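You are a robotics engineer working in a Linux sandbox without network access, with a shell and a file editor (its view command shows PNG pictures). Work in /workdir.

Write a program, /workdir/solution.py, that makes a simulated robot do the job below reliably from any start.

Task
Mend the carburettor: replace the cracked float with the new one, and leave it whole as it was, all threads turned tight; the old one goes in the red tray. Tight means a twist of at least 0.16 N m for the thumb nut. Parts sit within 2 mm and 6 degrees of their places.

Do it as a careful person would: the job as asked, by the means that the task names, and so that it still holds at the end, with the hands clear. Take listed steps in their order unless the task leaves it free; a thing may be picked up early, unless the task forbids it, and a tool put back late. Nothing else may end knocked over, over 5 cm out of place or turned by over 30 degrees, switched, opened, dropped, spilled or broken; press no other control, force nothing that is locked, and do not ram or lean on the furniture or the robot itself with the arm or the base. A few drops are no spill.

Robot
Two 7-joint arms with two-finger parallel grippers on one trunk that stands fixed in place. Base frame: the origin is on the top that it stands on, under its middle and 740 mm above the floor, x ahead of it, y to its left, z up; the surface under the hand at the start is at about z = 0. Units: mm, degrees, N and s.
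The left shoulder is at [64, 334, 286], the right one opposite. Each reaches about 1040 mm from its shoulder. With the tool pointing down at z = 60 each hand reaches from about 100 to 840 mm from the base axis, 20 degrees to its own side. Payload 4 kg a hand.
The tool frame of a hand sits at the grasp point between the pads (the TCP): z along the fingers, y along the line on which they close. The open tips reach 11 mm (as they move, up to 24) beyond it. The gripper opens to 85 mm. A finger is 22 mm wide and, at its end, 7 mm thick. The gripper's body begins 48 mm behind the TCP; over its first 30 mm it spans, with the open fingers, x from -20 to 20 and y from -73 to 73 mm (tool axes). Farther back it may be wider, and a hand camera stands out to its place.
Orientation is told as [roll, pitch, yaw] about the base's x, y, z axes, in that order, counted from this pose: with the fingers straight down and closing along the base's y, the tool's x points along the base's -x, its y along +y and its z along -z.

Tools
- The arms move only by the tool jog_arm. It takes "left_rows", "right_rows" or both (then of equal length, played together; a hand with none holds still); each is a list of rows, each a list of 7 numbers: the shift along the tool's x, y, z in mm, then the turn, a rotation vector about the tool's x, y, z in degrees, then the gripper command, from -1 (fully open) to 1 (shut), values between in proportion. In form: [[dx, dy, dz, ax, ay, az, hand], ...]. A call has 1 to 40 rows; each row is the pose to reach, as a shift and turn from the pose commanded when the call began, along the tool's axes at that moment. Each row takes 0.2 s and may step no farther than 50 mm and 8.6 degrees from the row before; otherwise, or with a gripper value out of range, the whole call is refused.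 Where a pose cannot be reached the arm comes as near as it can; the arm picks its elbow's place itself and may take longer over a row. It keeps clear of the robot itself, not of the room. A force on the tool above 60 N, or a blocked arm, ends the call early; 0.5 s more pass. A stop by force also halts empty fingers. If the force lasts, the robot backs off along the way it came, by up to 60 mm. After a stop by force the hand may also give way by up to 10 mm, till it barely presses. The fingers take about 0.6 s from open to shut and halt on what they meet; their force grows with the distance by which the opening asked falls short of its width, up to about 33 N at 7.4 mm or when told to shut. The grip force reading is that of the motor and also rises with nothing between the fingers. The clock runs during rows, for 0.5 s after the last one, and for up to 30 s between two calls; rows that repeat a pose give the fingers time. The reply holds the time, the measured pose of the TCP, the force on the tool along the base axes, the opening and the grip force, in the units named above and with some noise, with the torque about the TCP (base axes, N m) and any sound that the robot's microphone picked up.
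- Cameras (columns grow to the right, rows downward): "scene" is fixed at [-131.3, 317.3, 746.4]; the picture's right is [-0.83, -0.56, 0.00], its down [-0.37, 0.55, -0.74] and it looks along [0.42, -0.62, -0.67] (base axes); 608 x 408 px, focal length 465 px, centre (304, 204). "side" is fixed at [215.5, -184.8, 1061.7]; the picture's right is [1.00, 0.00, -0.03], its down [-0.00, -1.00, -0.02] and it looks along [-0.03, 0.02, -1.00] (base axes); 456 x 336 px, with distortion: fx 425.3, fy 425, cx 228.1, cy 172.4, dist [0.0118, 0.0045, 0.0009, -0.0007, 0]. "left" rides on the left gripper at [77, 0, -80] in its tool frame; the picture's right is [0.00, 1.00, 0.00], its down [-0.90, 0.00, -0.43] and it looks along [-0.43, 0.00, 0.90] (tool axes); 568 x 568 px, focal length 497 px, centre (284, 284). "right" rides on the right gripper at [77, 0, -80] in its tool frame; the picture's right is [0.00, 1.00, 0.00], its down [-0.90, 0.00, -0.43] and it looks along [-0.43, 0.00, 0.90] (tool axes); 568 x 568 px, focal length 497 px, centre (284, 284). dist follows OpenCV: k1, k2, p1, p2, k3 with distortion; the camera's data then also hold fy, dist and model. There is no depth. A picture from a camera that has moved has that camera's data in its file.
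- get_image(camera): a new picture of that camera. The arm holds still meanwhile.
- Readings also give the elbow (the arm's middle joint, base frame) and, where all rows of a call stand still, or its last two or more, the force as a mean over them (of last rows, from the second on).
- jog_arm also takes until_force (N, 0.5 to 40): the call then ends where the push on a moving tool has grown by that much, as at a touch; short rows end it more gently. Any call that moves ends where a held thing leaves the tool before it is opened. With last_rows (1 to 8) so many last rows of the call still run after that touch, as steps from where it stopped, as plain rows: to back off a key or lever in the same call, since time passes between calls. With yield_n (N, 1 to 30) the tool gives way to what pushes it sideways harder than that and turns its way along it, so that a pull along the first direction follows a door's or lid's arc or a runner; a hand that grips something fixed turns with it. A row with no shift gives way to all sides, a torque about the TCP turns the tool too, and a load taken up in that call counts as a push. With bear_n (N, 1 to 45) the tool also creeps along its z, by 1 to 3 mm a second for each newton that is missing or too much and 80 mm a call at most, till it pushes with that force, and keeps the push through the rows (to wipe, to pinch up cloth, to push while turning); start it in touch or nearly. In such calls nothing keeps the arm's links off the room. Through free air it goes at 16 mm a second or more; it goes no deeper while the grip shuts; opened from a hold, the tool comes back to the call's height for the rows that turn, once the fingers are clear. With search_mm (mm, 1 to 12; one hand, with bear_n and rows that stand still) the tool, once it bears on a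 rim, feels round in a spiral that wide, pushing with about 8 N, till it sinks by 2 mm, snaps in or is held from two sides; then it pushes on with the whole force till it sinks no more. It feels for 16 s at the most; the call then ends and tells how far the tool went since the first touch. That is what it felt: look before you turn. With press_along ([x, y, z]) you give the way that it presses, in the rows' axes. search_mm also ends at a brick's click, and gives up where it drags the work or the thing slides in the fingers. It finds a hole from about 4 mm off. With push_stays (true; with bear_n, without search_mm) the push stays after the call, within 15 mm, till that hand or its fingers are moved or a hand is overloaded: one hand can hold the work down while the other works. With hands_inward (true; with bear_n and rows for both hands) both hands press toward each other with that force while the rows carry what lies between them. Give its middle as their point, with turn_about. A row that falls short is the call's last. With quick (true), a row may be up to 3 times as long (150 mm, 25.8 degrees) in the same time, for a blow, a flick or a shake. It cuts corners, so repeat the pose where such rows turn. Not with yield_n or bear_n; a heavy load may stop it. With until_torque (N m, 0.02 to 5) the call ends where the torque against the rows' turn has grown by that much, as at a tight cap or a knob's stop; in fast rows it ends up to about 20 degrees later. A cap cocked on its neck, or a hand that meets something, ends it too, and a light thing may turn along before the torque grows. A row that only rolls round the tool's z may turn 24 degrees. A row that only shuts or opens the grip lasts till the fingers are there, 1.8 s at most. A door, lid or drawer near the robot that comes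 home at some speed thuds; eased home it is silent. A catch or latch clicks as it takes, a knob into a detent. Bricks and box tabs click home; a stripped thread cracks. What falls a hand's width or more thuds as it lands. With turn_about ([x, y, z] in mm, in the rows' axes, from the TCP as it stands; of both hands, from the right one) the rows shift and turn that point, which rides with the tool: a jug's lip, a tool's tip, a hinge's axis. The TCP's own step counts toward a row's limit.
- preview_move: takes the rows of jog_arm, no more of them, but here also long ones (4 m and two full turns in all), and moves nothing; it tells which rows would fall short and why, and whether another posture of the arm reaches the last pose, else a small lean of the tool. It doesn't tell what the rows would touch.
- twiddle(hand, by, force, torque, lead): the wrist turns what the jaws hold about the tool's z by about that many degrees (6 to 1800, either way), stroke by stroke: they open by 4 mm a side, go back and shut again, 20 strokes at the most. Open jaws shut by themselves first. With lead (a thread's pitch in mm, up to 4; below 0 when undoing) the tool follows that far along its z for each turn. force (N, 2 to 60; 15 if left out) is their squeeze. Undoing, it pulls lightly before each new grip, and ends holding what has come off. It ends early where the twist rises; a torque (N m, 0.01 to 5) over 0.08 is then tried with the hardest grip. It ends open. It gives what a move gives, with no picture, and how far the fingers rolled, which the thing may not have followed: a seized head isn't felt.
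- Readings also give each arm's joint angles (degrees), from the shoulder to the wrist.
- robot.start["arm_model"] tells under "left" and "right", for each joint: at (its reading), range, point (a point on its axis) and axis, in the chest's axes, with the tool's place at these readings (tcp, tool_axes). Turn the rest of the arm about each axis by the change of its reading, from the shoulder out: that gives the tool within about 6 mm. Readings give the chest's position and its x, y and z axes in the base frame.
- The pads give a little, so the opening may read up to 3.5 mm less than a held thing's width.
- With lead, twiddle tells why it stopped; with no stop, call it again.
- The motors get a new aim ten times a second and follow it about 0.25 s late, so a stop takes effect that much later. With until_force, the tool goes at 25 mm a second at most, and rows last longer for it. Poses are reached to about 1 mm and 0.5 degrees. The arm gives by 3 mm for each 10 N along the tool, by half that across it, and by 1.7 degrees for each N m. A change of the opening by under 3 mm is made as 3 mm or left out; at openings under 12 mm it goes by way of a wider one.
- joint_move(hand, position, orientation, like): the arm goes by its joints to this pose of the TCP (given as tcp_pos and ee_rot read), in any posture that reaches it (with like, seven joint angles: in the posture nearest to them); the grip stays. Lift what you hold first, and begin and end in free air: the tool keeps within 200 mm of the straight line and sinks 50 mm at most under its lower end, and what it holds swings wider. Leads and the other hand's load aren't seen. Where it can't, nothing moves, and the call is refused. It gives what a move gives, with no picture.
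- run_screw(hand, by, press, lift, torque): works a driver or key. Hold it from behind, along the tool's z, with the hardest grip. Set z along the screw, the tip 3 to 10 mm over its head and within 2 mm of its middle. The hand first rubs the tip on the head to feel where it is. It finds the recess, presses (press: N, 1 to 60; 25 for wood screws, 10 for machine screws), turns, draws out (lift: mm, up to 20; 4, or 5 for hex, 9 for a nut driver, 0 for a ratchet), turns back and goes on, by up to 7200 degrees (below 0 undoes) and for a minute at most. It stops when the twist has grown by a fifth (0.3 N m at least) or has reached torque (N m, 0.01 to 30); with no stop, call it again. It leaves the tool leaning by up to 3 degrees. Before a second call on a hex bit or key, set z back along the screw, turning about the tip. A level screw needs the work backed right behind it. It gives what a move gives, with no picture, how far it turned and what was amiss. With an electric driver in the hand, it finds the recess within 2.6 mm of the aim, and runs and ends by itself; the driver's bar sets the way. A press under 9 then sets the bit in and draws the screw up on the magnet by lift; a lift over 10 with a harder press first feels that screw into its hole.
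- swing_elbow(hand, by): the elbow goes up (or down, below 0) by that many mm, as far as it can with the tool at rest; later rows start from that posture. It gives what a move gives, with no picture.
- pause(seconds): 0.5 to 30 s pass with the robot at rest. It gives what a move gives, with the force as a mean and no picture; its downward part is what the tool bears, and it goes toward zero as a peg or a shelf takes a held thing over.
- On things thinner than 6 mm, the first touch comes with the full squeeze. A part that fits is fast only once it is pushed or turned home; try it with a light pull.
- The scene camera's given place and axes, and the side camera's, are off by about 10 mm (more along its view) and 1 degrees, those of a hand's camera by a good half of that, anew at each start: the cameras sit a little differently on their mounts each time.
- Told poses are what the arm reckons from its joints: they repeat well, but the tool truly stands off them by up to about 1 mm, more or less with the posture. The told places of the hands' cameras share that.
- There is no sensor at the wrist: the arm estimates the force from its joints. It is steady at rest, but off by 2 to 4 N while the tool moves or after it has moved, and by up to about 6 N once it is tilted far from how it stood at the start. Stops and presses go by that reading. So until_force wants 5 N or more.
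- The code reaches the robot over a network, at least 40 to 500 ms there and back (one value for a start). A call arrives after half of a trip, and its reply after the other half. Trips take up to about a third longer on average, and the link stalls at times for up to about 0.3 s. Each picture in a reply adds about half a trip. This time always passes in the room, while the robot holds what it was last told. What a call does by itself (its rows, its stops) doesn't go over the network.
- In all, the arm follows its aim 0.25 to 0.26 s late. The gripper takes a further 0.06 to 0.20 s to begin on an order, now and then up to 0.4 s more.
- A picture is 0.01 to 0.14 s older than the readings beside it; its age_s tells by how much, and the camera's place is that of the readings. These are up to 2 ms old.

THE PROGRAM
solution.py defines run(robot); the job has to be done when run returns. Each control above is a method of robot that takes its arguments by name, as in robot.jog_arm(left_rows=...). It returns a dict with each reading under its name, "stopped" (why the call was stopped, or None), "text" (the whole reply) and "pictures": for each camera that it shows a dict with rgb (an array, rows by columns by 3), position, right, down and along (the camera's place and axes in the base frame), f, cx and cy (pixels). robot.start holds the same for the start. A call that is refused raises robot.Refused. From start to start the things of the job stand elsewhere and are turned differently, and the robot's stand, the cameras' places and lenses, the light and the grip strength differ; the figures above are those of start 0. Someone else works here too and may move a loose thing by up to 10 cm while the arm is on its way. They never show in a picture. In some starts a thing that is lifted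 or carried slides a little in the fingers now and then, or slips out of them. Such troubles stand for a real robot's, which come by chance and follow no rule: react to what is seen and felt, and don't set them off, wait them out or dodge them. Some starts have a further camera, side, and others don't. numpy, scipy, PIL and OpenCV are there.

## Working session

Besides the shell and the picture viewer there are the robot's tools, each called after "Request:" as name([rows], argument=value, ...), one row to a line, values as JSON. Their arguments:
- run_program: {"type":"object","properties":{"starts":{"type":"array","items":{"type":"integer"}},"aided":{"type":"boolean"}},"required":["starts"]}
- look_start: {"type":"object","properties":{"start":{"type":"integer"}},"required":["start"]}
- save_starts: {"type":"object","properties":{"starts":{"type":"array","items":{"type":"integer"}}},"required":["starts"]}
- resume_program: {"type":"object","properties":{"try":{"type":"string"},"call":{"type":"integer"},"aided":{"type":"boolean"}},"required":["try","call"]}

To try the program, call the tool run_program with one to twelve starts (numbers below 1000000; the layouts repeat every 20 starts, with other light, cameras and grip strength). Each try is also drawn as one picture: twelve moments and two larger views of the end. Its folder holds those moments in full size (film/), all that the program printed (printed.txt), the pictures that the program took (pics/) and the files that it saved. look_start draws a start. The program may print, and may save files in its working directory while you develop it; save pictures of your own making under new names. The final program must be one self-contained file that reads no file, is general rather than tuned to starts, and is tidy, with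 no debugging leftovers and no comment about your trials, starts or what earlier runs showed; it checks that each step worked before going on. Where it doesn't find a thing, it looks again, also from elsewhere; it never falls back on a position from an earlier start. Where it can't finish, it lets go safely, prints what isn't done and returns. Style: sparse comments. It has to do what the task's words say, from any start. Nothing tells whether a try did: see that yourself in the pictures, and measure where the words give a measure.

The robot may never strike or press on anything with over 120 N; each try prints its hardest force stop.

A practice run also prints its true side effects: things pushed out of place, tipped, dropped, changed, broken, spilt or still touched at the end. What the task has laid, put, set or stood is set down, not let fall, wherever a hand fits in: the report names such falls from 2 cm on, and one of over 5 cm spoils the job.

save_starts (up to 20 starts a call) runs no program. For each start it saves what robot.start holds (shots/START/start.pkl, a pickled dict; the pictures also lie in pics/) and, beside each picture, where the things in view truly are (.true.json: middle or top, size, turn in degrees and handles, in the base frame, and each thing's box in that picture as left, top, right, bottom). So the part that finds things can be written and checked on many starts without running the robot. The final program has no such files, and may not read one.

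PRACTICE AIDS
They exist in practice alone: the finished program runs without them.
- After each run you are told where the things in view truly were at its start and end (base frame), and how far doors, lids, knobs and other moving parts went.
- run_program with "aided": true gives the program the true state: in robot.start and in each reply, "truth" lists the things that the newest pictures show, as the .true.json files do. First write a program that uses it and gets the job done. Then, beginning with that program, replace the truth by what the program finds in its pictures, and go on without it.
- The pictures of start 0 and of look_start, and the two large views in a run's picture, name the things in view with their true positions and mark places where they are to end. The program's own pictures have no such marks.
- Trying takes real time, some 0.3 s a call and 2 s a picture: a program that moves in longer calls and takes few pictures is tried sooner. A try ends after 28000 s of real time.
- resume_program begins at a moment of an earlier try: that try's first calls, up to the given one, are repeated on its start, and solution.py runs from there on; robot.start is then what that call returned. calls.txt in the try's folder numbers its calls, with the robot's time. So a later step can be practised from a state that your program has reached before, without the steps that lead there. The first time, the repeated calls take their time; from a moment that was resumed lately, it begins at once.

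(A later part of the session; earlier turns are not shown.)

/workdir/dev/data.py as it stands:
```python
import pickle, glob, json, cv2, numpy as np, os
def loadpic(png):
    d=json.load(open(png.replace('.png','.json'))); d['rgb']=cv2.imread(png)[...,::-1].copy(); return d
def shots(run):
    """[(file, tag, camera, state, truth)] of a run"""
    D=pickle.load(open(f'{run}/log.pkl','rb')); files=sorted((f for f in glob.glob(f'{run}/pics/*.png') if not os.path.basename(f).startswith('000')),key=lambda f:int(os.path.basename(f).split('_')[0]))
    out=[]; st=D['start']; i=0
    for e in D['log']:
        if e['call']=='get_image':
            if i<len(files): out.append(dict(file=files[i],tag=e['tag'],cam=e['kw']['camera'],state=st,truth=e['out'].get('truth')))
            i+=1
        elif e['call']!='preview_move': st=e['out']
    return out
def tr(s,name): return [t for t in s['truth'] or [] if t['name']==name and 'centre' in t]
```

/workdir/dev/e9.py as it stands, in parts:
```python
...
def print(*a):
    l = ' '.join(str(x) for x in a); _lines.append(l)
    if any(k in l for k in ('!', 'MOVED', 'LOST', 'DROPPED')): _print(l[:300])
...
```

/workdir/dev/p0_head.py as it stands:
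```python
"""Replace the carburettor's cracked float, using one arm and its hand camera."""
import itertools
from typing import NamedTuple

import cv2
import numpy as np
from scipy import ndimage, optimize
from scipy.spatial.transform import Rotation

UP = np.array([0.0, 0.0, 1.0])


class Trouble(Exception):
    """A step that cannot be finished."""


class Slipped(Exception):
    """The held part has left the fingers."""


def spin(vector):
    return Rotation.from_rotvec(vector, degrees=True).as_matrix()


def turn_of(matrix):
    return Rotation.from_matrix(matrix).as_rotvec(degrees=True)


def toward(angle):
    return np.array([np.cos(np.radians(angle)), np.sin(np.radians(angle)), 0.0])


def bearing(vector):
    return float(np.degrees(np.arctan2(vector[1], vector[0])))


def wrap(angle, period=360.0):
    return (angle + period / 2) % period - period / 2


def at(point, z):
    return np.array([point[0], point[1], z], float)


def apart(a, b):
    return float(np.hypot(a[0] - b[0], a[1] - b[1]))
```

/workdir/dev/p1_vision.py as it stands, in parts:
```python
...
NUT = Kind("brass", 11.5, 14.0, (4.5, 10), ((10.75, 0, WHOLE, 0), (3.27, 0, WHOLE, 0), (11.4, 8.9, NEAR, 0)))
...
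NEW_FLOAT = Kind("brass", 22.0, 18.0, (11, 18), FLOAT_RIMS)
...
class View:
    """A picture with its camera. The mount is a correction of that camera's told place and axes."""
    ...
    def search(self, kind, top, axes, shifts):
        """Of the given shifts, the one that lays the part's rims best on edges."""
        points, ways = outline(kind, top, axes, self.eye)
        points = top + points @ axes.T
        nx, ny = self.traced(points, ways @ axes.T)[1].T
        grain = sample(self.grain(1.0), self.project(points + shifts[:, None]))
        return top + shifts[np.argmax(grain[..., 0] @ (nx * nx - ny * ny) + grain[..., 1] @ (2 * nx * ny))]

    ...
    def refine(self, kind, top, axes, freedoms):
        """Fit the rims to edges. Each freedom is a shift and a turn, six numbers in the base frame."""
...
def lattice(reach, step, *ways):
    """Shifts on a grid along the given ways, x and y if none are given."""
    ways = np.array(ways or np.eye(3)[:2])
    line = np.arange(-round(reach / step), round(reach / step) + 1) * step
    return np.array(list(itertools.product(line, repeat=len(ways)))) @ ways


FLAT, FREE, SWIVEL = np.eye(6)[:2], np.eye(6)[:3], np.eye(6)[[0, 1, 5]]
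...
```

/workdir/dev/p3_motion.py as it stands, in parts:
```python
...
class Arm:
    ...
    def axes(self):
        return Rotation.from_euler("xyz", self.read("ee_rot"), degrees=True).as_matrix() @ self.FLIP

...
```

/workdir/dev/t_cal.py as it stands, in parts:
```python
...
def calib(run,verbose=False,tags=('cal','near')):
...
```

```bash
cd /workdir; cat dev/e7.py | head -60; cut -c1-260 runs/010_start0/printed.txt | grep -v TRUTH | head -40
```

```text
def run(robot):
    sh={'last':robot.start}
    A=Arm(robot,'right',sh); A.o=sh['last']; A.g=1
    A.grip(31); A.move([319.8,-111.9,152.1],down(-60))
    for i in range(8):
        A.grip(0); A.roll(200,dz=200/360); A.show('turn %d'%i)
        A.grip(31); A.show('   open'); A.roll(-200)
    A.pic(); ptruth(sh['last'])
    print('MARK')
    n=0
    for i in range(3):
        A.grip(0); A.show('shut')
        for k in range(20):
            o=A.roll(10,dz=10/360); A.show('turn %d %d'%(i,k))
            if abs(A.get('wrist_torque')[2]-0.15)>0.45: n+=1
            if n>=6: break
        A.pic(); ptruth(sh['last'])
        A.grip(31); A.show('   open')
        if n>=6: break
        A.roll(-200)
turn 0 t 560.1 [320.1, -112.3, 151.9] [-0.1, -0.1, 99.9] err [ 0.3 -0.4  0.4] F [0.8, -1.1, 1.8] T [0.03, -0.05, 0.15] w 22.9 33.4 J [95, 38, 83, 121, -44, 62, -69] | 
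   open t 561.1 [320.2, -112.2, 151.9] [-0.1, -0.1, 100.0] err [ 0.4 -0.3  0.4] F [1.6, 1.6, 0.4] T [-0.1, 0.09, 0.21] w 30.9 0.0 J [95, 38, 83, 121, -44, 62, -69] | 
turn 1 t 568.2 [320.0, -112.7, 150.7] [-0.1, -0.3, 99.8] err [ 0.2 -0.8 -0.3] F [1.2, -4.6, -0.6] T [-0.13, 0.08, 0.33] w 22.9 32.3 J [95, 38, 84, 122, -45, 62, -68] | 
   open t 570.4 [319.9, -112.5, 150.8] [-0.1, -0.3, 99.3] err [ 0.1 -0.6 -0.2] F [0.3, 1.7, 1.3] T [-0.14, 0.05, 0.24] w 31.5 0.1 J [95, 38, 84, 122, -45, 62, -69] | 
turn 2 t 577.5 [319.9, -112.1, 150.0] [-0.1, -0.1, 99.8] err [ 0.1 -0.2 -0.4] F [1.1, -3.0, 0.8] T [-0.11, 0.04, 0.06] w 22.9 33.3 J [95, 39, 84, 121, -45, 62, -68] | 
   open t 578.9 [319.8, -112.0, 150.0] [-0.1, -0.1, 100.3] err [ 0.  -0.1 -0.4] F [-0.2, 0.6, 0.5] T [-0.15, -0.34, 0.02] w 30.9 0.2 J [95, 38, 83, 121, -45, 62, -68] | 
turn 3 t 585.9 [319.7, -111.9, 149.9] [-0.1, -0.1, 99.7] err [-0.1  0.   0. ] F [0.6, -2.5, 0.2] T [-0.19, -0.14, 0.29] w 22.9 32.9 J [95, 39, 84, 121, -45, 62, -69] | 
   open t 587.3 [319.6, -111.7, 149.8] [-0.1, -0.1, 99.8] err [-0.2  0.2 -0.1] F [0.7, 0.9, 2.8] T [0.0, 0.02, 0.16] w 31.5 0.1 J [95, 39, 84, 121, -45, 62, -69] | 
turn 4 t 594.4 [319.9, -111.7, 149.2] [-0.1, -0.2, 99.7] err [ 0.1  0.2 -0.1] F [2.2, -1.5, 0.3] T [-0.16, 0.03, 0.14] w 22.9 32.9 J [95, 39, 84, 122, -45, 62, -68] | 
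   open t 595.3 [319.8, -111.4, 149.2] [-0.1, -0.2, 100.1] err [ 0.   0.5 -0.1] F [0.9, 1.8, 0.4] T [-0.22, -0.01, 0.1] w 31.5 0.1 J [95, 39, 84, 122, -45, 62, -68] | 
turn 5 t 602.4 [319.8, -111.9, 148.5] [-0.1, -0.2, 99.8] err [ 0.   0.  -0.3] F [2.0, -2.9, -0.7] T [-0.15, 0.06, 0.2] w 22.5 33.0 J [95, 39, 84, 122, -45, 62, -68] | 
   open t 603.7 [319.7, -111.6, 148.5] [-0.1, -0.2, 99.9] err [-0.1  0.3 -0.3] F [0.4, -0.1, 1.5] T [0.05, -0.05, 0.09] w 31.5 0.1 J [95, 39, 83, 122, -45, 62, -68] | 
turn 6 t 610.7 [320.0, -112.1, 148.1] [-0.1, -0.3, 99.6] err [ 0.2 -0.2 -0.1] F [0.7, -2.5, 1.5] T [-0.12, -0.08, 0.13] w 22.5 32.2 J [95, 39, 84, 122, -46, 62, -68] | 
   open t 611.7 [319.9, -111.8, 148.1] [-0.1, -0.3, 100.0] err [ 0.1  0.1 -0.1] F [1.0, 0.6, 1.8] T [-0.09, 0.07, -0.03] w 31.5 0.1 J [95, 39, 84, 122, -45, 62, -68] | 
turn 7 t 618.9 [319.7, -111.7, 147.2] [0.0, 0.0, 99.6] err [-0.1  0.2 -0.5] F [1.1, -3.3, -0.1] T [0.06, -0.18, 0.42] w 22.9 33.0 J [95, 40, 84, 122, -46, 62, -68] | 
   open t 620.3 [319.6, -111.5, 147.2] [0.0, 0.0, 99.6] err [-0.2  0.4 -0.5] F [2.1, 1.5, 0.4] T [-0.11, 0.19, 0.31] w 31.5 0.0 J [95, 39, 83, 122, -45, 62, -68] | 
MARK
shut t 624.5 [320.1, -112.3, 147.5] [-0.1, 0.1, -59.9] err [ 0.3 -0.4 -0.2] F [0.6, 0.1, 0.7] T [0.06, 0.14, 0.16] w 22.9 32.7 J [-8, 35, -68, 118, 40, 55, 37] | 
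turn 0 0 t 625.2 [320.0, -112.2, 147.3] [-0.1, 0.1, -69.9] err [ 0.2 -0.3 -0.3] F [0.4, 0.3, 1.5] T [-0.1, -0.19, 0.16] w 22.9 32.4 J [-6, 33, -66, 118, 38, 53, 30] | 
turn 0 1 t 625.9 [320.0, -112.2, 147.3] [-0.1, 0.1, -79.8] err [ 0.2 -0.3 -0.3] F [1.2, -0.3, -0.6] T [0.0, -0.14, 0.24] w 22.9 32.5 J [-5, 32, -63, 118, 36, 52, 22] | 
turn 0 2 t 626.7 [320.0, -112.2, 147.3] [-0.1, 0.1, -89.4] err [ 0.2 -0.3 -0.3] F [1.1, 0.7, 0.3] T [0.09, -0.04, 0.41] w 22.9 32.9 J [-4, 30, -60, 118, 34, 51, 15] | 
turn 0 3 t 627.5 [320.0, -112.0, 147.2] [-0.2, 0.1, -99.6] err [ 0.2 -0.1 -0.3] F [1.3, 0.4, 0.8] T [0.04, 0.06, 0.24] w 22.9 32.7 J [-2, 29, -57, 118, 31, 50, 8] | 
turn 0 4 t 628.2 [320.0, -111.9, 147.1] [-0.2, 0.1, -109.5] err [ 0.2  0.  -0.4] F [1.3, 0.4, 1.5] T [-0.15, 0.13, 0.52] w 22.5 33.1 J [0, 27, -54, 118, 29, 48, 0] | 
turn 0 5 t 629.0 [320.3, -111.7, 147.1] [-0.2, 0.1, -119.6] err [ 0.5  0.2 -0.4] F [1.4, 1.5, -0.1] T [-0.14, 0.05, 0.43] w 22.9 32.6 J [1, 26, -52, 118, 28, 48, -9] | 
turn 0 6 t 629.7 [320.4, -111.8, 147.0] [-0.2, 0.1, -129.6] err [ 0.6  0.1 -0.5] F [0.1, 1.5, 0.4] T [-0.11, -0.2, 0.24] w 22.9 32.3 J [3, 25, -49, 119, 26, 47, -16] | 
turn 0 7 t 630.4 [320.5, -111.8, 146.9] [-0.2, 0.2, -139.7] err [ 0.7  0.1 -0.5] F [4.0, 1.8, 1.1] T [-0.11, 0.13, 0.37] w 22.9 32.5 J [5, 24, -46, 119, 24, 46, -24] | 
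turn 0 8 t 631.2 [319.6, -112.3, 146.8] [-0.2, -0.3, -149.4] err [-0.2 -0.4 -0.6] F [-0.1, 0.1, -0.1] T [-0.07, -0.05, 0.47] w 22.9 32.6 J [7, 24, -43, 119, 22, 46, -32] | 
turn 0 9 t 631.9 [320.3, -111.7, 146.9] [-0.3, 0.2, -159.6] err [ 0.5  0.2 -0.5] F [0.6, -0.4, 1.2] T [0.1, -0.05, 0.51] w 22.9 32.4 J [9, 22, -40, 119, 20, 45, -40] | 
turn 0 10 t 632.7 [320.4, -111.8, 146.8] [-0.2, -0.1, -169.5] err [ 0.6  0.1 -0.6] F [1.6, 0.5, 0.7] T [-0.18, 0.05, 0.35] w 22.9 32.7 J [11, 22, -37, 119, 18, 45, -48] | 
turn 0 11 t 634.2 [320.0, -111.9, 146.9] [-0.2, -0.1, -179.9] err [ 0.2  0.  -0.4] F [-0.6, 0.3, 1.3] T [-0.05, 0.03, 0.45] w 22.5 32.6 J [13, 21, -34, 119, 16, 44, -57] | 
turn 0 12 t 634.9 [320.2, -111.9, 147.1] [-0.2, -0.1, 170.7] err [ 0.4  0.  -0.2] F [0.2, 1.6, 0.2] T [-0.2, -0.15, 0.46] w 22.9 33.0 J [15, 21, -31, 119, 15, 44, -65] | 
turn 0 13 t 635.7 [320.2, -112.0, 147.3] [-0.2, -0.2, 160.6] err [ 0.4 -0.1  0. ] F [0.7, 0.4, -0.8] T [0.01, -0.1, 0.36] w 22.5 32.6 J [16, 20, -30, 119, 14, 44, -74] | 
turn 0 14 t 636.4 [320.2, -112.0, 147.4] [-0.1, -0.2, 150.6] err [ 0.4 -0.1  0.2] F [1.5, 1.1, 0.6] T [-0.12, 0.08, 0.48] w 22.9 32.4 J [18, 20, -27, 119, 13, 44, -82] | 
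turn 0 15 t 637.2 [320.2, -112.4, 147.5] [-0.1, -0.1, 140.3] err [ 0.4 -0.5  0.3] F [1.6, -1.0, 0.2] T [-0.11, -0.26, 0.22] w 22.9 33.1 J [20, 19, -24, 119, 11, 44, -92] | 
turn 0 16 t 637.9 [319.9, -112.1, 147.6] [-0.1, -0.1, 130.6] err [ 0.1 -0.2  0.4] F [-1.0, 0.7, -0.5] T [-0.1, -0.1, 0.26] w 22.9 32.8 J [22, 19, -22, 119, 10, 43, -100] | 
turn 0 17 t 638.7 [319.9, -112.1, 147.6] [-0.1, -0.1, 120.4] err [ 0.1 -0.2  0.4] F [-0.2, 1.0, 1.5] T [-0.15, -0.15, 0.45] w 22.9 32.3 J [24, 19, -19, 119, 9, 43, -109] | 
turn 0 18 t 639.4 [319.9, -112.1, 147.6] [-0.1, -0.1, 110.5] err [ 0.1 -0.2  0.5] F [1.6, 1.8, 0.3] T [-0.04, 0.28, 0.38] w 22.9 33.0 J [26, 18, -17, 120, 7, 43, -117] | 
turn 0 19 t 640.2 [320.0, -112.2, 147.6] [-0.1, -0.1, 100.5] err [ 0.2 -0.3  0.5] F [0.8, 0.2, 1.5] T [-0.05, -0.09, 0.4] w 22.9 32.2 J [28, 18, -14, 120, 6, 43, -126] | 
   open t 642.5 [320.0, -111.9, 146.8] [-0.1, -0.1, 99.9] err [ 0.2  0.  -0.3] F [0.2, 0.7, 0.6] T [0.05, 0.05, 0.23] w 30.9 0.0 J [29, 18, -14, 120, 6, 43, -126] | 
shut t 647.3 [319.9, -111.9, 147.3] [-0.2, 0.0, -60.0] err [0.1 0.  0.2] F [0.8, 1.7, 0.7] T [-0.05, -0.13, 0.3] w 22.9 33.5 J [-11, 48, -85, 118, 53, 68, 23] | 
```

```bash
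cd /workdir; cat > dev/t_hand.py <<'E'
from t_cal import *
np.set_printoptions(precision=1,suppress=True,linewidth=220)
R0=np.diag([-1.,1,-1])
def tool(s): st=s['state']; c=s['cam']; return np.array(st[c+'_tcp_pos']),Rotation.from_euler('xyz',st[c+'_ee_rot'],degrees=True).as_matrix()@R0
for run in sorted(glob.glob('runs/01[23]_start*')):
    m,P=calib(run,tags=('cal',)); S=shots(run); e=[]
    for s in S:
        if s['tag']=='near':
            v=View(loadpic(s['file']),m); p,_=tool(s); q=min(P,key=lambda q:apart(q,p)); f=v.refine(NUT,v.search(NUT,q,np.eye(3),lattice(3,.5)),np.eye(3),FLAT); g=v.refine(NUT,f.top,np.eye(3),FREE); e.append([*(f.top-q)[:2],g.top[2]-134])
    e=np.array(e); out=[]
    for s in S:
        if s['tag'] in('float_held','float_carry'):
            v=View(loadpic(s['file']),m); p,T=tool(s)
            if s['tag']=='float_held':
                f=v.refine(NEW_FLOAT,v.search(NEW_FLOAT,at(p-T[:,2]*0+T[:,2]*8,18),np.eye(3),lattice(4,.5)),np.eye(3),FLAT); off=T.T@(f.top-p); turn=T.T
            ax=T@turn; top=v.search(NEW_FLOAT,p+T@off,ax,lattice(12,.6,T[:,0],T[:,2]))
            g=v.refine(NEW_FLOAT,top,ax,[*FREE,[0,0,0,*T[:,1]]]); out.append([*(T.T@(g.top-p)-off),turn_of(g.axes@ax.T)@T[:,1],g.support*10])
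    o=np.array(out); print(run[-7:],'near xy rms',round(np.sqrt((e[:,:2]**2).mean()),2),'dz',e[:,2],'| hand y',round(off[1],1),'med',np.median(o,0),'min',o.min(0),'max',o.max(0))
E
python3 dev/t_hand.py
```

```text
start14 near xy rms 0.21 dz [-0.2  0.5 -0.2 -0.1] | hand y 0.1 med [-0.1  0.   0.   0.   9.7] min [-1.2 -0.5 -2.9 -0.2  9.4] max [ 2.7  0.6  1.   0.4 10. ]
_start3 near xy rms 0.29 dz [-0.8 -0.7 -0.7 -0.4] | hand y -0.2 med [-0.3  0.   0.3 -0.1  9.9] min [-1.  -0.6 -0.3 -0.5  9.1] max [ 0.1  0.6  0.9  0.2 10. ]
_start4 near xy rms 0.29 dz [-0.7 -0.5 -1.  -1. ] | hand y -0.7 med [-0.2 -0.   0.5  0.1  9.5] min [-0.5 -0.6  0.  -0.   9.2] max [0.2 0.8 1.1 0.2 9.8]
_start6 near xy rms 0.46 dz [-0.9 -1.  -1.1 -1. ] | hand y -0.2 med [-0.3 -0.1  0.7 -0.2  9.8] min [-1.3 -0.9  0.1 -0.6  9.3] max [ 0.1  0.5  1.4  0.1 10. ]
start21 near xy rms 0.26 dz [ 0.8 -0.6 -0.3  0.3] | hand y 0.4 med [ 0.2  0.  -0.1  0.2  9.1] min [-0.5 -0.1 -0.5 -0.2  8.4] max [1.1 0.4 0.2 0.4 9.6]
start22 near xy rms 0.26 dz [-0.7 -0.4 -0.7 -0.9] | hand y 0.3 med [-0.3  0.   0.5 -0.   9.3] min [-1.  -0.6 -0.1 -0.2  9. ] max [0.3 0.4 0.8 0.2 9.7]
start25 near xy rms 0.23 dz [-0.1 -0.4 -0.8 -0.3] | hand y 0.1 med [-0.1  0.2  0.1 -0.   9.6] min [-0.9 -0.4 -0.3 -0.2  9.2] max [0.4 0.6 0.5 0.1 9.9]
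start27 near xy rms 0.32 dz [-0.1 -0.4 -0.8 -0.1] | hand y -0.1 med [-0.1 -0.1  0.1  0.1  9.5] min [-0.5 -0.9 -0.4 -0.2  9.1] max [0.5 0.5 0.6 0.3 9.8]
start28 near xy rms 0.19 dz [ 0.2  0.2  0.3 -0. ] | hand y -1.1 med [ 0.3  0.1 -0.3 -0.   9.5] min [-0.5 -0.3 -0.7 -0.1  9. ] max [1.6 0.4 0.1 0.2 9.9]
start29 near xy rms 0.27 dz [-0.7 -0.4 -0.4 -0.7] | hand y 0.5 med [-0.2 -0.   0.1  0.   9.5] min [-1.  -0.9 -0.4 -0.3  9.3] max [0.7 0.4 1.5 0.2 9.7]
start30 near xy rms 0.57 dz [-0.4 -0.3  0.  -0.3] | hand y -1.0 med [ 0.1  0.1 -0.4  0.3  9.8] min [-0.2 -0.2 -0.7  0.2  9.6] max [ 0.8  0.5 -0.1  0.5 10. ]
start31 near xy rms 0.24 dz [0.7 0.4 0.2 0.5] | hand y -0.4 med [ 0.2  0.  -0.6  0.   9.6] min [-3.8 -0.6 -2.  -0.6  9.1] max [1.4 0.8 7.4 0.2 9.8]
start33 near xy rms 0.23 dz [-1.1 -0.9 -0.9 -1.4] | hand y -0.6 med [-0.3 -0.   0.7  0.2  9.3] min [-0.9 -1.  -1.  -0.1  9. ] max [0.2 0.5 1.1 0.4 9.7]
start35 near xy rms 0.22 dz [-0.7 -1.1 -0.9 -1.3] | hand y -0.8 med [-0.3  0.   0.5 -0.   9.4] min [-0.9 -0.6 -0.3 -0.2  8.9] max [0.2 0.8 1.1 0.1 9.8]
start38 near xy rms 0.21 dz [ 0.  -0.6 -0.3  0.1] | hand y 0.5 med [ 0.3 -0.  -0.6 -0.2  9.7] min [-0.3 -1.3 -1.2 -0.4  9.2] max [ 1.2  0.8  0.   0.  10. ]
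start39 near xy rms 0.35 dz [-1.4 -0.3 -0.7 -1.4] | hand y 0.2 med [-0.3 -0.   0.8  0.2  9.4] min [-1.  -0.9  0.1 -0.   9. ] max [0.7 0.7 1.4 0.4 9.6]
```

```bash
cd /workdir && cat dev/p0_head.py dev/p1_vision.py
```

```text
"""Replace the carburettor's cracked float, using one arm and its hand camera."""
import itertools
from typing import NamedTuple

import cv2
import numpy as np
from scipy import ndimage, optimize
from scipy.spatial.transform import Rotation

UP = np.array([0.0, 0.0, 1.0])


class Trouble(Exception):
    """A step that cannot be finished."""


class Slipped(Exception):
    """The held part has left the fingers."""


def spin(vector):
    return Rotation.from_rotvec(vector, degrees=True).as_matrix()


def turn_of(matrix):
    return Rotation.from_matrix(matrix).as_rotvec(degrees=True)


def toward(angle):
    return np.array([np.cos(np.radians(angle)), np.sin(np.radians(angle)), 0.0])


def bearing(vector):
    return float(np.degrees(np.arctan2(vector[1], vector[0])))


def wrap(angle, period=360.0):
    return (angle + period / 2) % period - period / 2


def at(point, z):
    return np.array([point[0], point[1], z], float)


def apart(a, b):
    return float(np.hypot(a[0] - b[0], a[1] - b[1]))


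# ---------------------------------------------------------------- the parts

WHOLE, NEAR, FAR = 0, 1, -1
STUD = 38.0


class Kind(NamedTuple):
    """A round part. Each rim is (radius, depth under the top, visible side, offset along the part's x)."""
    colour: str
    radius: float
    height: float
    face: tuple
    rims: tuple


FLOAT_RIMS = ((19.5, 0, WHOLE, 0), (22, 2.5, NEAR, 0), (22, 15.5, NEAR, 0), (9.7, 0, WHOLE, 0), (8.1, 1.7, FAR, 0))
NUT = Kind("brass", 11.5, 14.0, (4.5, 10), ((10.75, 0, WHOLE, 0), (3.27, 0, WHOLE, 0), (11.4, 8.9, NEAR, 0)))
RING = Kind("white", 13.5, 9.0, (7, 12), ((13.2, 0, WHOLE, 0), (5.4, 0, WHOLE, 0), (13.5, 8.6, NEAR, 0)))
NEW_FLOAT = Kind("brass", 22.0, 18.0, (11, 18), FLOAT_RIMS)
OLD_FLOAT = Kind("brown", 22.0, 18.0, (11, 18), FLOAT_RIMS)
COVER = Kind("white", 28.0, 36.0, (9, 24), ((26, 0, WHOLE, 0), (28, 2, NEAR, 0), (7.5, 0, WHOLE, STUD), (7.5, 0, WHOLE, -STUD)))


def outline(kind, top, axes, eye):
    """Points on the rims that show from the eye, and the rims' directions there, in the part's frame."""
    eye = (eye - top) @ axes
    points, ways = [], []
    for radius, depth, side, offset in kind.rims:
        angles = np.linspace(0, 2 * np.pi, int(28 + 2 * radius), endpoint=False)
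        out = np.stack([np.cos(angles), np.sin(angles), 0 * angles], 1)
        rim = out * radius + [offset, 0, -depth]
        sight = (eye - rim) / np.linalg.norm(eye - rim, axis=1, keepdims=True)
        shows = side * np.sum(out * sight, 1) >= 0.12 * abs(side)
        points.append(rim[shows])
        ways.append(np.cross(UP, out)[shows])
    return np.vstack(points), np.vstack(ways)


# ---------------------------------------------------------------- pictures

COLOURS = ("none", "table", "white", "green", "brass", "red", "brown")


def sample(image, pixels, smooth=True):
    flat = np.clip(pixels, -1e4, 1e4).reshape(-1, 2).astype(np.float32)
    grid = np.zeros((-(-len(flat) // 1024) * 1024, 2), np.float32)
    grid[:len(flat)] = flat
    found = cv2.remap(image, grid.reshape(-1, 1024, 2), None, cv2.INTER_LINEAR if smooth else cv2.INTER_NEAREST)
    return found.reshape(len(grid), -1)[:len(flat)].reshape(pixels.shape[:-1] + image.shape[2:])


def tint(rgb):
    """Red over green, green over blue and brightness, as logarithms."""
    red, green, blue = np.moveaxis(np.log(rgb + 4), -1, 0)
    return np.stack([red - green, green - blue, (red + green + blue) / 3], -1)


class Fit(NamedTuple):
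    top: np.ndarray
    axes: np.ndarray
    support: float


class View:
    """A picture with its camera. The mount is a correction of that camera's told place and axes."""

    def __init__(self, picture, mount=np.zeros(6), table=None):
        self.rgb = cv2.GaussianBlur(np.asarray(picture["rgb"], np.float32), (0, 0), 0.8)
        self.f, self.middle = picture["f"], np.array([picture["cx"], picture["cy"]])
        self.told = np.array(picture["position"]), np.array([picture[k] for k in ("right", "down", "along")])
        self.remount(mount)
        self.table = self.table_tint() if table is None else table
        self.labels = self.label()

    def remount(self, mount):
        self.eye = self.told[0] + mount[:3] @ self.told[1]
        self.axes = spin(mount[3:]) @ self.told[1]

    def project(self, points):
        seen = (points - self.eye) @ self.axes.T
        return self.middle + self.f * seen[..., :2] / np.maximum(seen[..., 2:], 1.0)

    def ground(self, pixels, z):
        flat = (np.asarray(pixels, float) - self.middle) / self.f
        ray = np.concatenate([flat, np.ones_like(flat[..., :1])], -1) @ self.axes
        return self.eye + ray * (z - self.eye[2]) / ray[..., 2:]

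    def inside(self, pixels, margin=0):
        return np.all((pixels >= margin) & (pixels <= np.array(self.rgb.shape[1::-1]) - 1 - margin), -1)

    def table_tint(self):
        """The commonest sandy tint where the table can be."""
        pixels = self.project(np.array([450.0, 0, 0]) + lattice(400, 8))
        seen = tint(sample(self.rgb, pixels[self.inside(pixels)]))
        seen = seen[(abs(seen[:, 0] - 0.15) < 0.2) & (abs(seen[:, 1] - 0.38) < 0.22) & (seen[:, 2] > 3.7)]
        if len(seen) < 30:
            return np.array([0.12, 0.3, 4.8])
        usual = np.median(seen, 0)
        for _ in range(4):
            off = np.linalg.norm((seen - usual)[:, :2], axis=1)
            usual = np.median(seen[off <= max(0.08, off.min())], 0)
        return usual

    def label(self):
        warm, yellow, light = np.moveaxis(tint(self.rgb) - self.table, -1, 0)
        tests = {
            "red": (warm > 0.55) & (yellow < 0.2) & (light > -2.0),
            "brown": (warm > 0.2) & (yellow > 0.0) & (yellow < warm + 0.25) & (light < -0.6) & (light > -2.6),
            "brass": (warm > -0.2) & (warm < 0.6) & (light > -1.8) & ((yellow > 0.33) | (yellow > 0.14) & (light > 0.42)),
            "green": (warm < -0.3) & (yellow > -0.03),
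            "white": (yellow < -0.105) & (abs(warm + 0.08) < 0.14) & (light > -0.75),
            "table": (abs(warm) < 0.09) & (yellow > -0.09) & (yellow < 0.2) & (light > -1.3)}
        return np.select(list(tests.values()), [COLOURS.index(name) for name in tests], 0).astype(np.uint8)

    def blank(self, points, radius):
        """Leave a row of balls out of the labels."""
        depths = (points - self.eye) @ self.axes[2]
        for pixel, depth in zip(self.project(points), depths):
            if depth > 20 and abs(pixel).max() < 5000:
                cv2.circle(self.labels, (int(pixel[0]), int(pixel[1])), int(self.f * radius / depth), 0, -1)

    def colours(self, points):
        return sample(self.labels, self.project(points), smooth=False)

    def likeness(self, pattern, places, yaw):
        """How well the colours at each place match a pattern."""
        total = np.zeros(len(places))
        for points, worth in pattern:
            values = np.array([worth.get(name, 0.0) for name in COLOURS])
            total += values[self.colours(places[:, None] + points @ spin(UP * yaw).T)].mean(1)
        return total

    def traced(self, points, ways):
        """Pixels of edge points and the edges' normals there."""
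        pixels = self.project(points)
        along = self.project(points + 0.1 * ways) - pixels
        along /= np.linalg.norm(along, axis=-1, keepdims=True) + 1e-9
        return pixels, np.stack([along[..., 1], -along[..., 0]], -1)

    def grain(self, blur):
        """Edge directions as doubled angles, with strength levelled off at one."""
        tone = cv2.GaussianBlur(np.log(self.rgb + 25), (0, 0), blur)
        dx, dy = (cv2.Sobel(tone, -1, *order, scale=1 / 8) for order in ((1, 0), (0, 1)))
        power = np.sum(dx * dx + dy * dy, -1) + (0.035 / blur ** 0.5) ** 2
        return np.dstack([np.sum(dx * dx - dy * dy, -1) / power, np.sum(2 * dx * dy, -1) / power])

    def search(self, kind, top, axes, shifts):
        """Of the given shifts, the one that lays the part's rims best on edges."""
        points, ways = outline(kind, top, axes, self.eye)
        points = top + points @ axes.T
        nx, ny = self.traced(points, ways @ axes.T)[1].T
        grain = sample(self.grain(1.0), self.project(points + shifts[:, None]))
        return top + shifts[np.argmax(grain[..., 0] @ (nx * nx - ny * ny) + grain[..., 1] @ (2 * nx * ny))]

    def edges(self, pixels, normals, spread):
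        """How far along each normal the likeliest edge lies, and its strength."""
        steps = np.arange(-6, 6.1, 0.5)
        lines = pixels[:, None] + normals[:, None] * steps[:, None]
        aside = normals[:, None, ::-1] * [1, -1]
        profile = sum(sample(self.rgb, lines + k * aside) for k in (-1.5, 0, 1.5)) / 3
        profile /= profile.mean(1, keepdims=True) + 25
        slope = np.linalg.norm(profile[:, 2:] - profile[:, :-2], axis=-1)
        before, peak, after = slope[:, :-2], slope[:, 1:-1], slope[:, 2:]
        worth = np.minimum(peak, 0.15) * np.exp(-0.5 * (steps[2:-2] / spread) ** 2) * (peak > before) * (peak >= after)
        best = (np.arange(len(pixels)), np.argmax(worth, 1))
        bend = np.minimum(before[best] - 2 * peak[best] + after[best], -1e-6)
        offset = steps[2:-2][best[1]] + 0.25 * np.clip((before[best] - after[best]) / bend, -1, 1)
        return offset, peak[best] * (worth[best] > 0) * self.inside(pixels, 8)

    def refine(self, kind, top, axes, freedoms):
        """Fit the rims to edges. Each freedom is a shift and a turn, six numbers in the base frame."""
        freedoms = np.array(freedoms, float)
        for spread in (2.5, 2.0, 1.5, 1.2, 1.2):
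            points, ways = outline(kind, top, axes, self.eye)
            arms = points @ axes.T
            pixels, normals = self.traced(top + arms, ways @ axes.T)
            offset, strength = self.edges(pixels, normals, spread)
            moves = freedoms[:, None, :3] + np.cross(np.radians(freedoms[:, None, 3:]), arms)
            effect = np.sum((self.project(top + arms + 0.1 * moves) - pixels) * normals, -1).T * 10
            change = np.zeros(len(freedoms))
            for _ in range(6):
                weight = np.minimum(strength / 0.06, 1) / (1 + ((offset - effect @ change) / (0.45 * spread)) ** 2) ** 2
                change = np.linalg.solve(effect.T * weight @ effect + 0.05 * np.eye(len(change)), effect.T * weight @ offset)
            top, axes = top + change @ freedoms[:, :3], spin(change @ freedoms[:, 3:]) @ axes
        return Fit(top, axes, float(np.mean((abs(offset - effect @ change) < 1.0) & (strength > 0.02))))


def lattice(reach, step, *ways):
    """Shifts on a grid along the given ways, x and y if none are given."""
    ways = np.array(ways or np.eye(3)[:2])
    line = np.arange(-round(reach / step), round(reach / step) + 1) * step
    return np.array(list(itertools.product(line, repeat=len(ways)))) @ ways


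FLAT, FREE, SWIVEL = np.eye(6)[:2], np.eye(6)[:3], np.eye(6)[[0, 1, 5]]


# ---------------------------------------------------------------- colour patterns

LEAFLET = (420.0, 193.0, 265.0)
TRAY = (140.0, 110.0, 28.0)


def hoop(radii, z, count=12, x=0.0):
    return np.array([toward(a) * r + [x, 0, z] for r in radii for a in np.arange(count) * 360 / count + 7 * r])


def border(half_x, half_y, z, count=7):
    line = np.linspace(-1, 1, count)
    return np.array([[u * half_x, v * half_y, z] for u in line for v in line if 1 in (abs(u), abs(v))])


def on_leaflet(sheet):
    """Points of the leaflet's face, given across (-1 to 1) and upward (0 to 1); it faces along x."""
    width, depth, height = LEAFLET
    return np.array([[-v * depth, u * width / 2, v * height] for u, v in sheet])


def part_pattern(kind):
    ends = [hoop([5.5], kind.height, 6, x) for x in (STUD, -STUD)] if kind is COVER else []
    face = {kind.colour: 1, "table": -1}
    return [(hoop(kind.face, kind.height), face), *((end, {kind.colour: 0.15}) for end in ends),
            (hoop([kind.radius + 4 + kind.height / 2], kind.height / 2, 20), {"table": 1, kind.colour: -1})]


CARB_PATTERN = [
    (border(48, 38, 6), {"green": 1.2, "table": -1}),
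    (border(72, 62, 0), {"table": 1, "green": -1, "white": -0.4}),
    (hoop([8, 18], 120, 6), {"white": 0.5, "table": -0.5, "green": -0.5}),
    (np.vstack([hoop([7], 131, 6, x) for x in (STUD, -STUD)]), {"brass": 1})]
TRAY_PATTERN = [
    (np.vstack([border(64, 49, 27), border(30, 25, 15, 3)]), {"red": 1, "table": -1}),
    (border(82, 67, 22), {"table": 0.7, "red": -1})]
LEAFLET_PATTERN = [
    (on_leaflet(itertools.product(np.linspace(-0.96, 0.96, 9), np.linspace(0.03, 0.97, 6))), {"white": 1, "table": -1.5, "green": 0.3}),
    (on_leaflet(itertools.product((0.5, 0.7, 0.9), (0.08, 0.2, 0.32))), {"green": 0.6}),
    (np.array([[x, y, 0] for x in (12, 30) for y in np.linspace(-200, 200, 9)]), {"table": 0.7, "white": -0.7}),
    (on_leaflet([(u, v) for u in (-1.07, 1.07) for v in np.linspace(0.1, 1, 6)] + [(u, 1.06) for u in np.linspace(-1, 1, 8)]), {"white": -0.7})]


class Match(NamedTuple):
    place: np.ndarray
    yaw: float
    score: float


def match(views, pattern, places, yaws=(0.0,), count=1):
    """The best distinct places for a pattern, scored by the mean over the views."""
    scores = np.array([np.mean([v.likeness(pattern, places, yaw) for v in views], 0) for yaw in yaws])
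    found = []
    for _ in range(count):
        turn, index = np.unravel_index(np.argmax(scores), scores.shape)
        near = np.linalg.norm(places - places[index], axis=1) < 30
        best = scores[turn, index]
        found.append(Match(places[near & (scores[turn] >= best - 0.03 * abs(best))].mean(0), float(yaws[turn]), float(best)))
        scores[:, near] = -9
    return found


def sharpen(views, pattern, found, reach, swing):
    for scale in (1, 1 / 3):
        yaws = found.yaw + np.linspace(-1, 1, 7) * swing * scale if swing else (found.yaw,)
        found = match(views, pattern, found.place + lattice(reach * scale, reach * scale / 5), yaws)[0]
    return found
```

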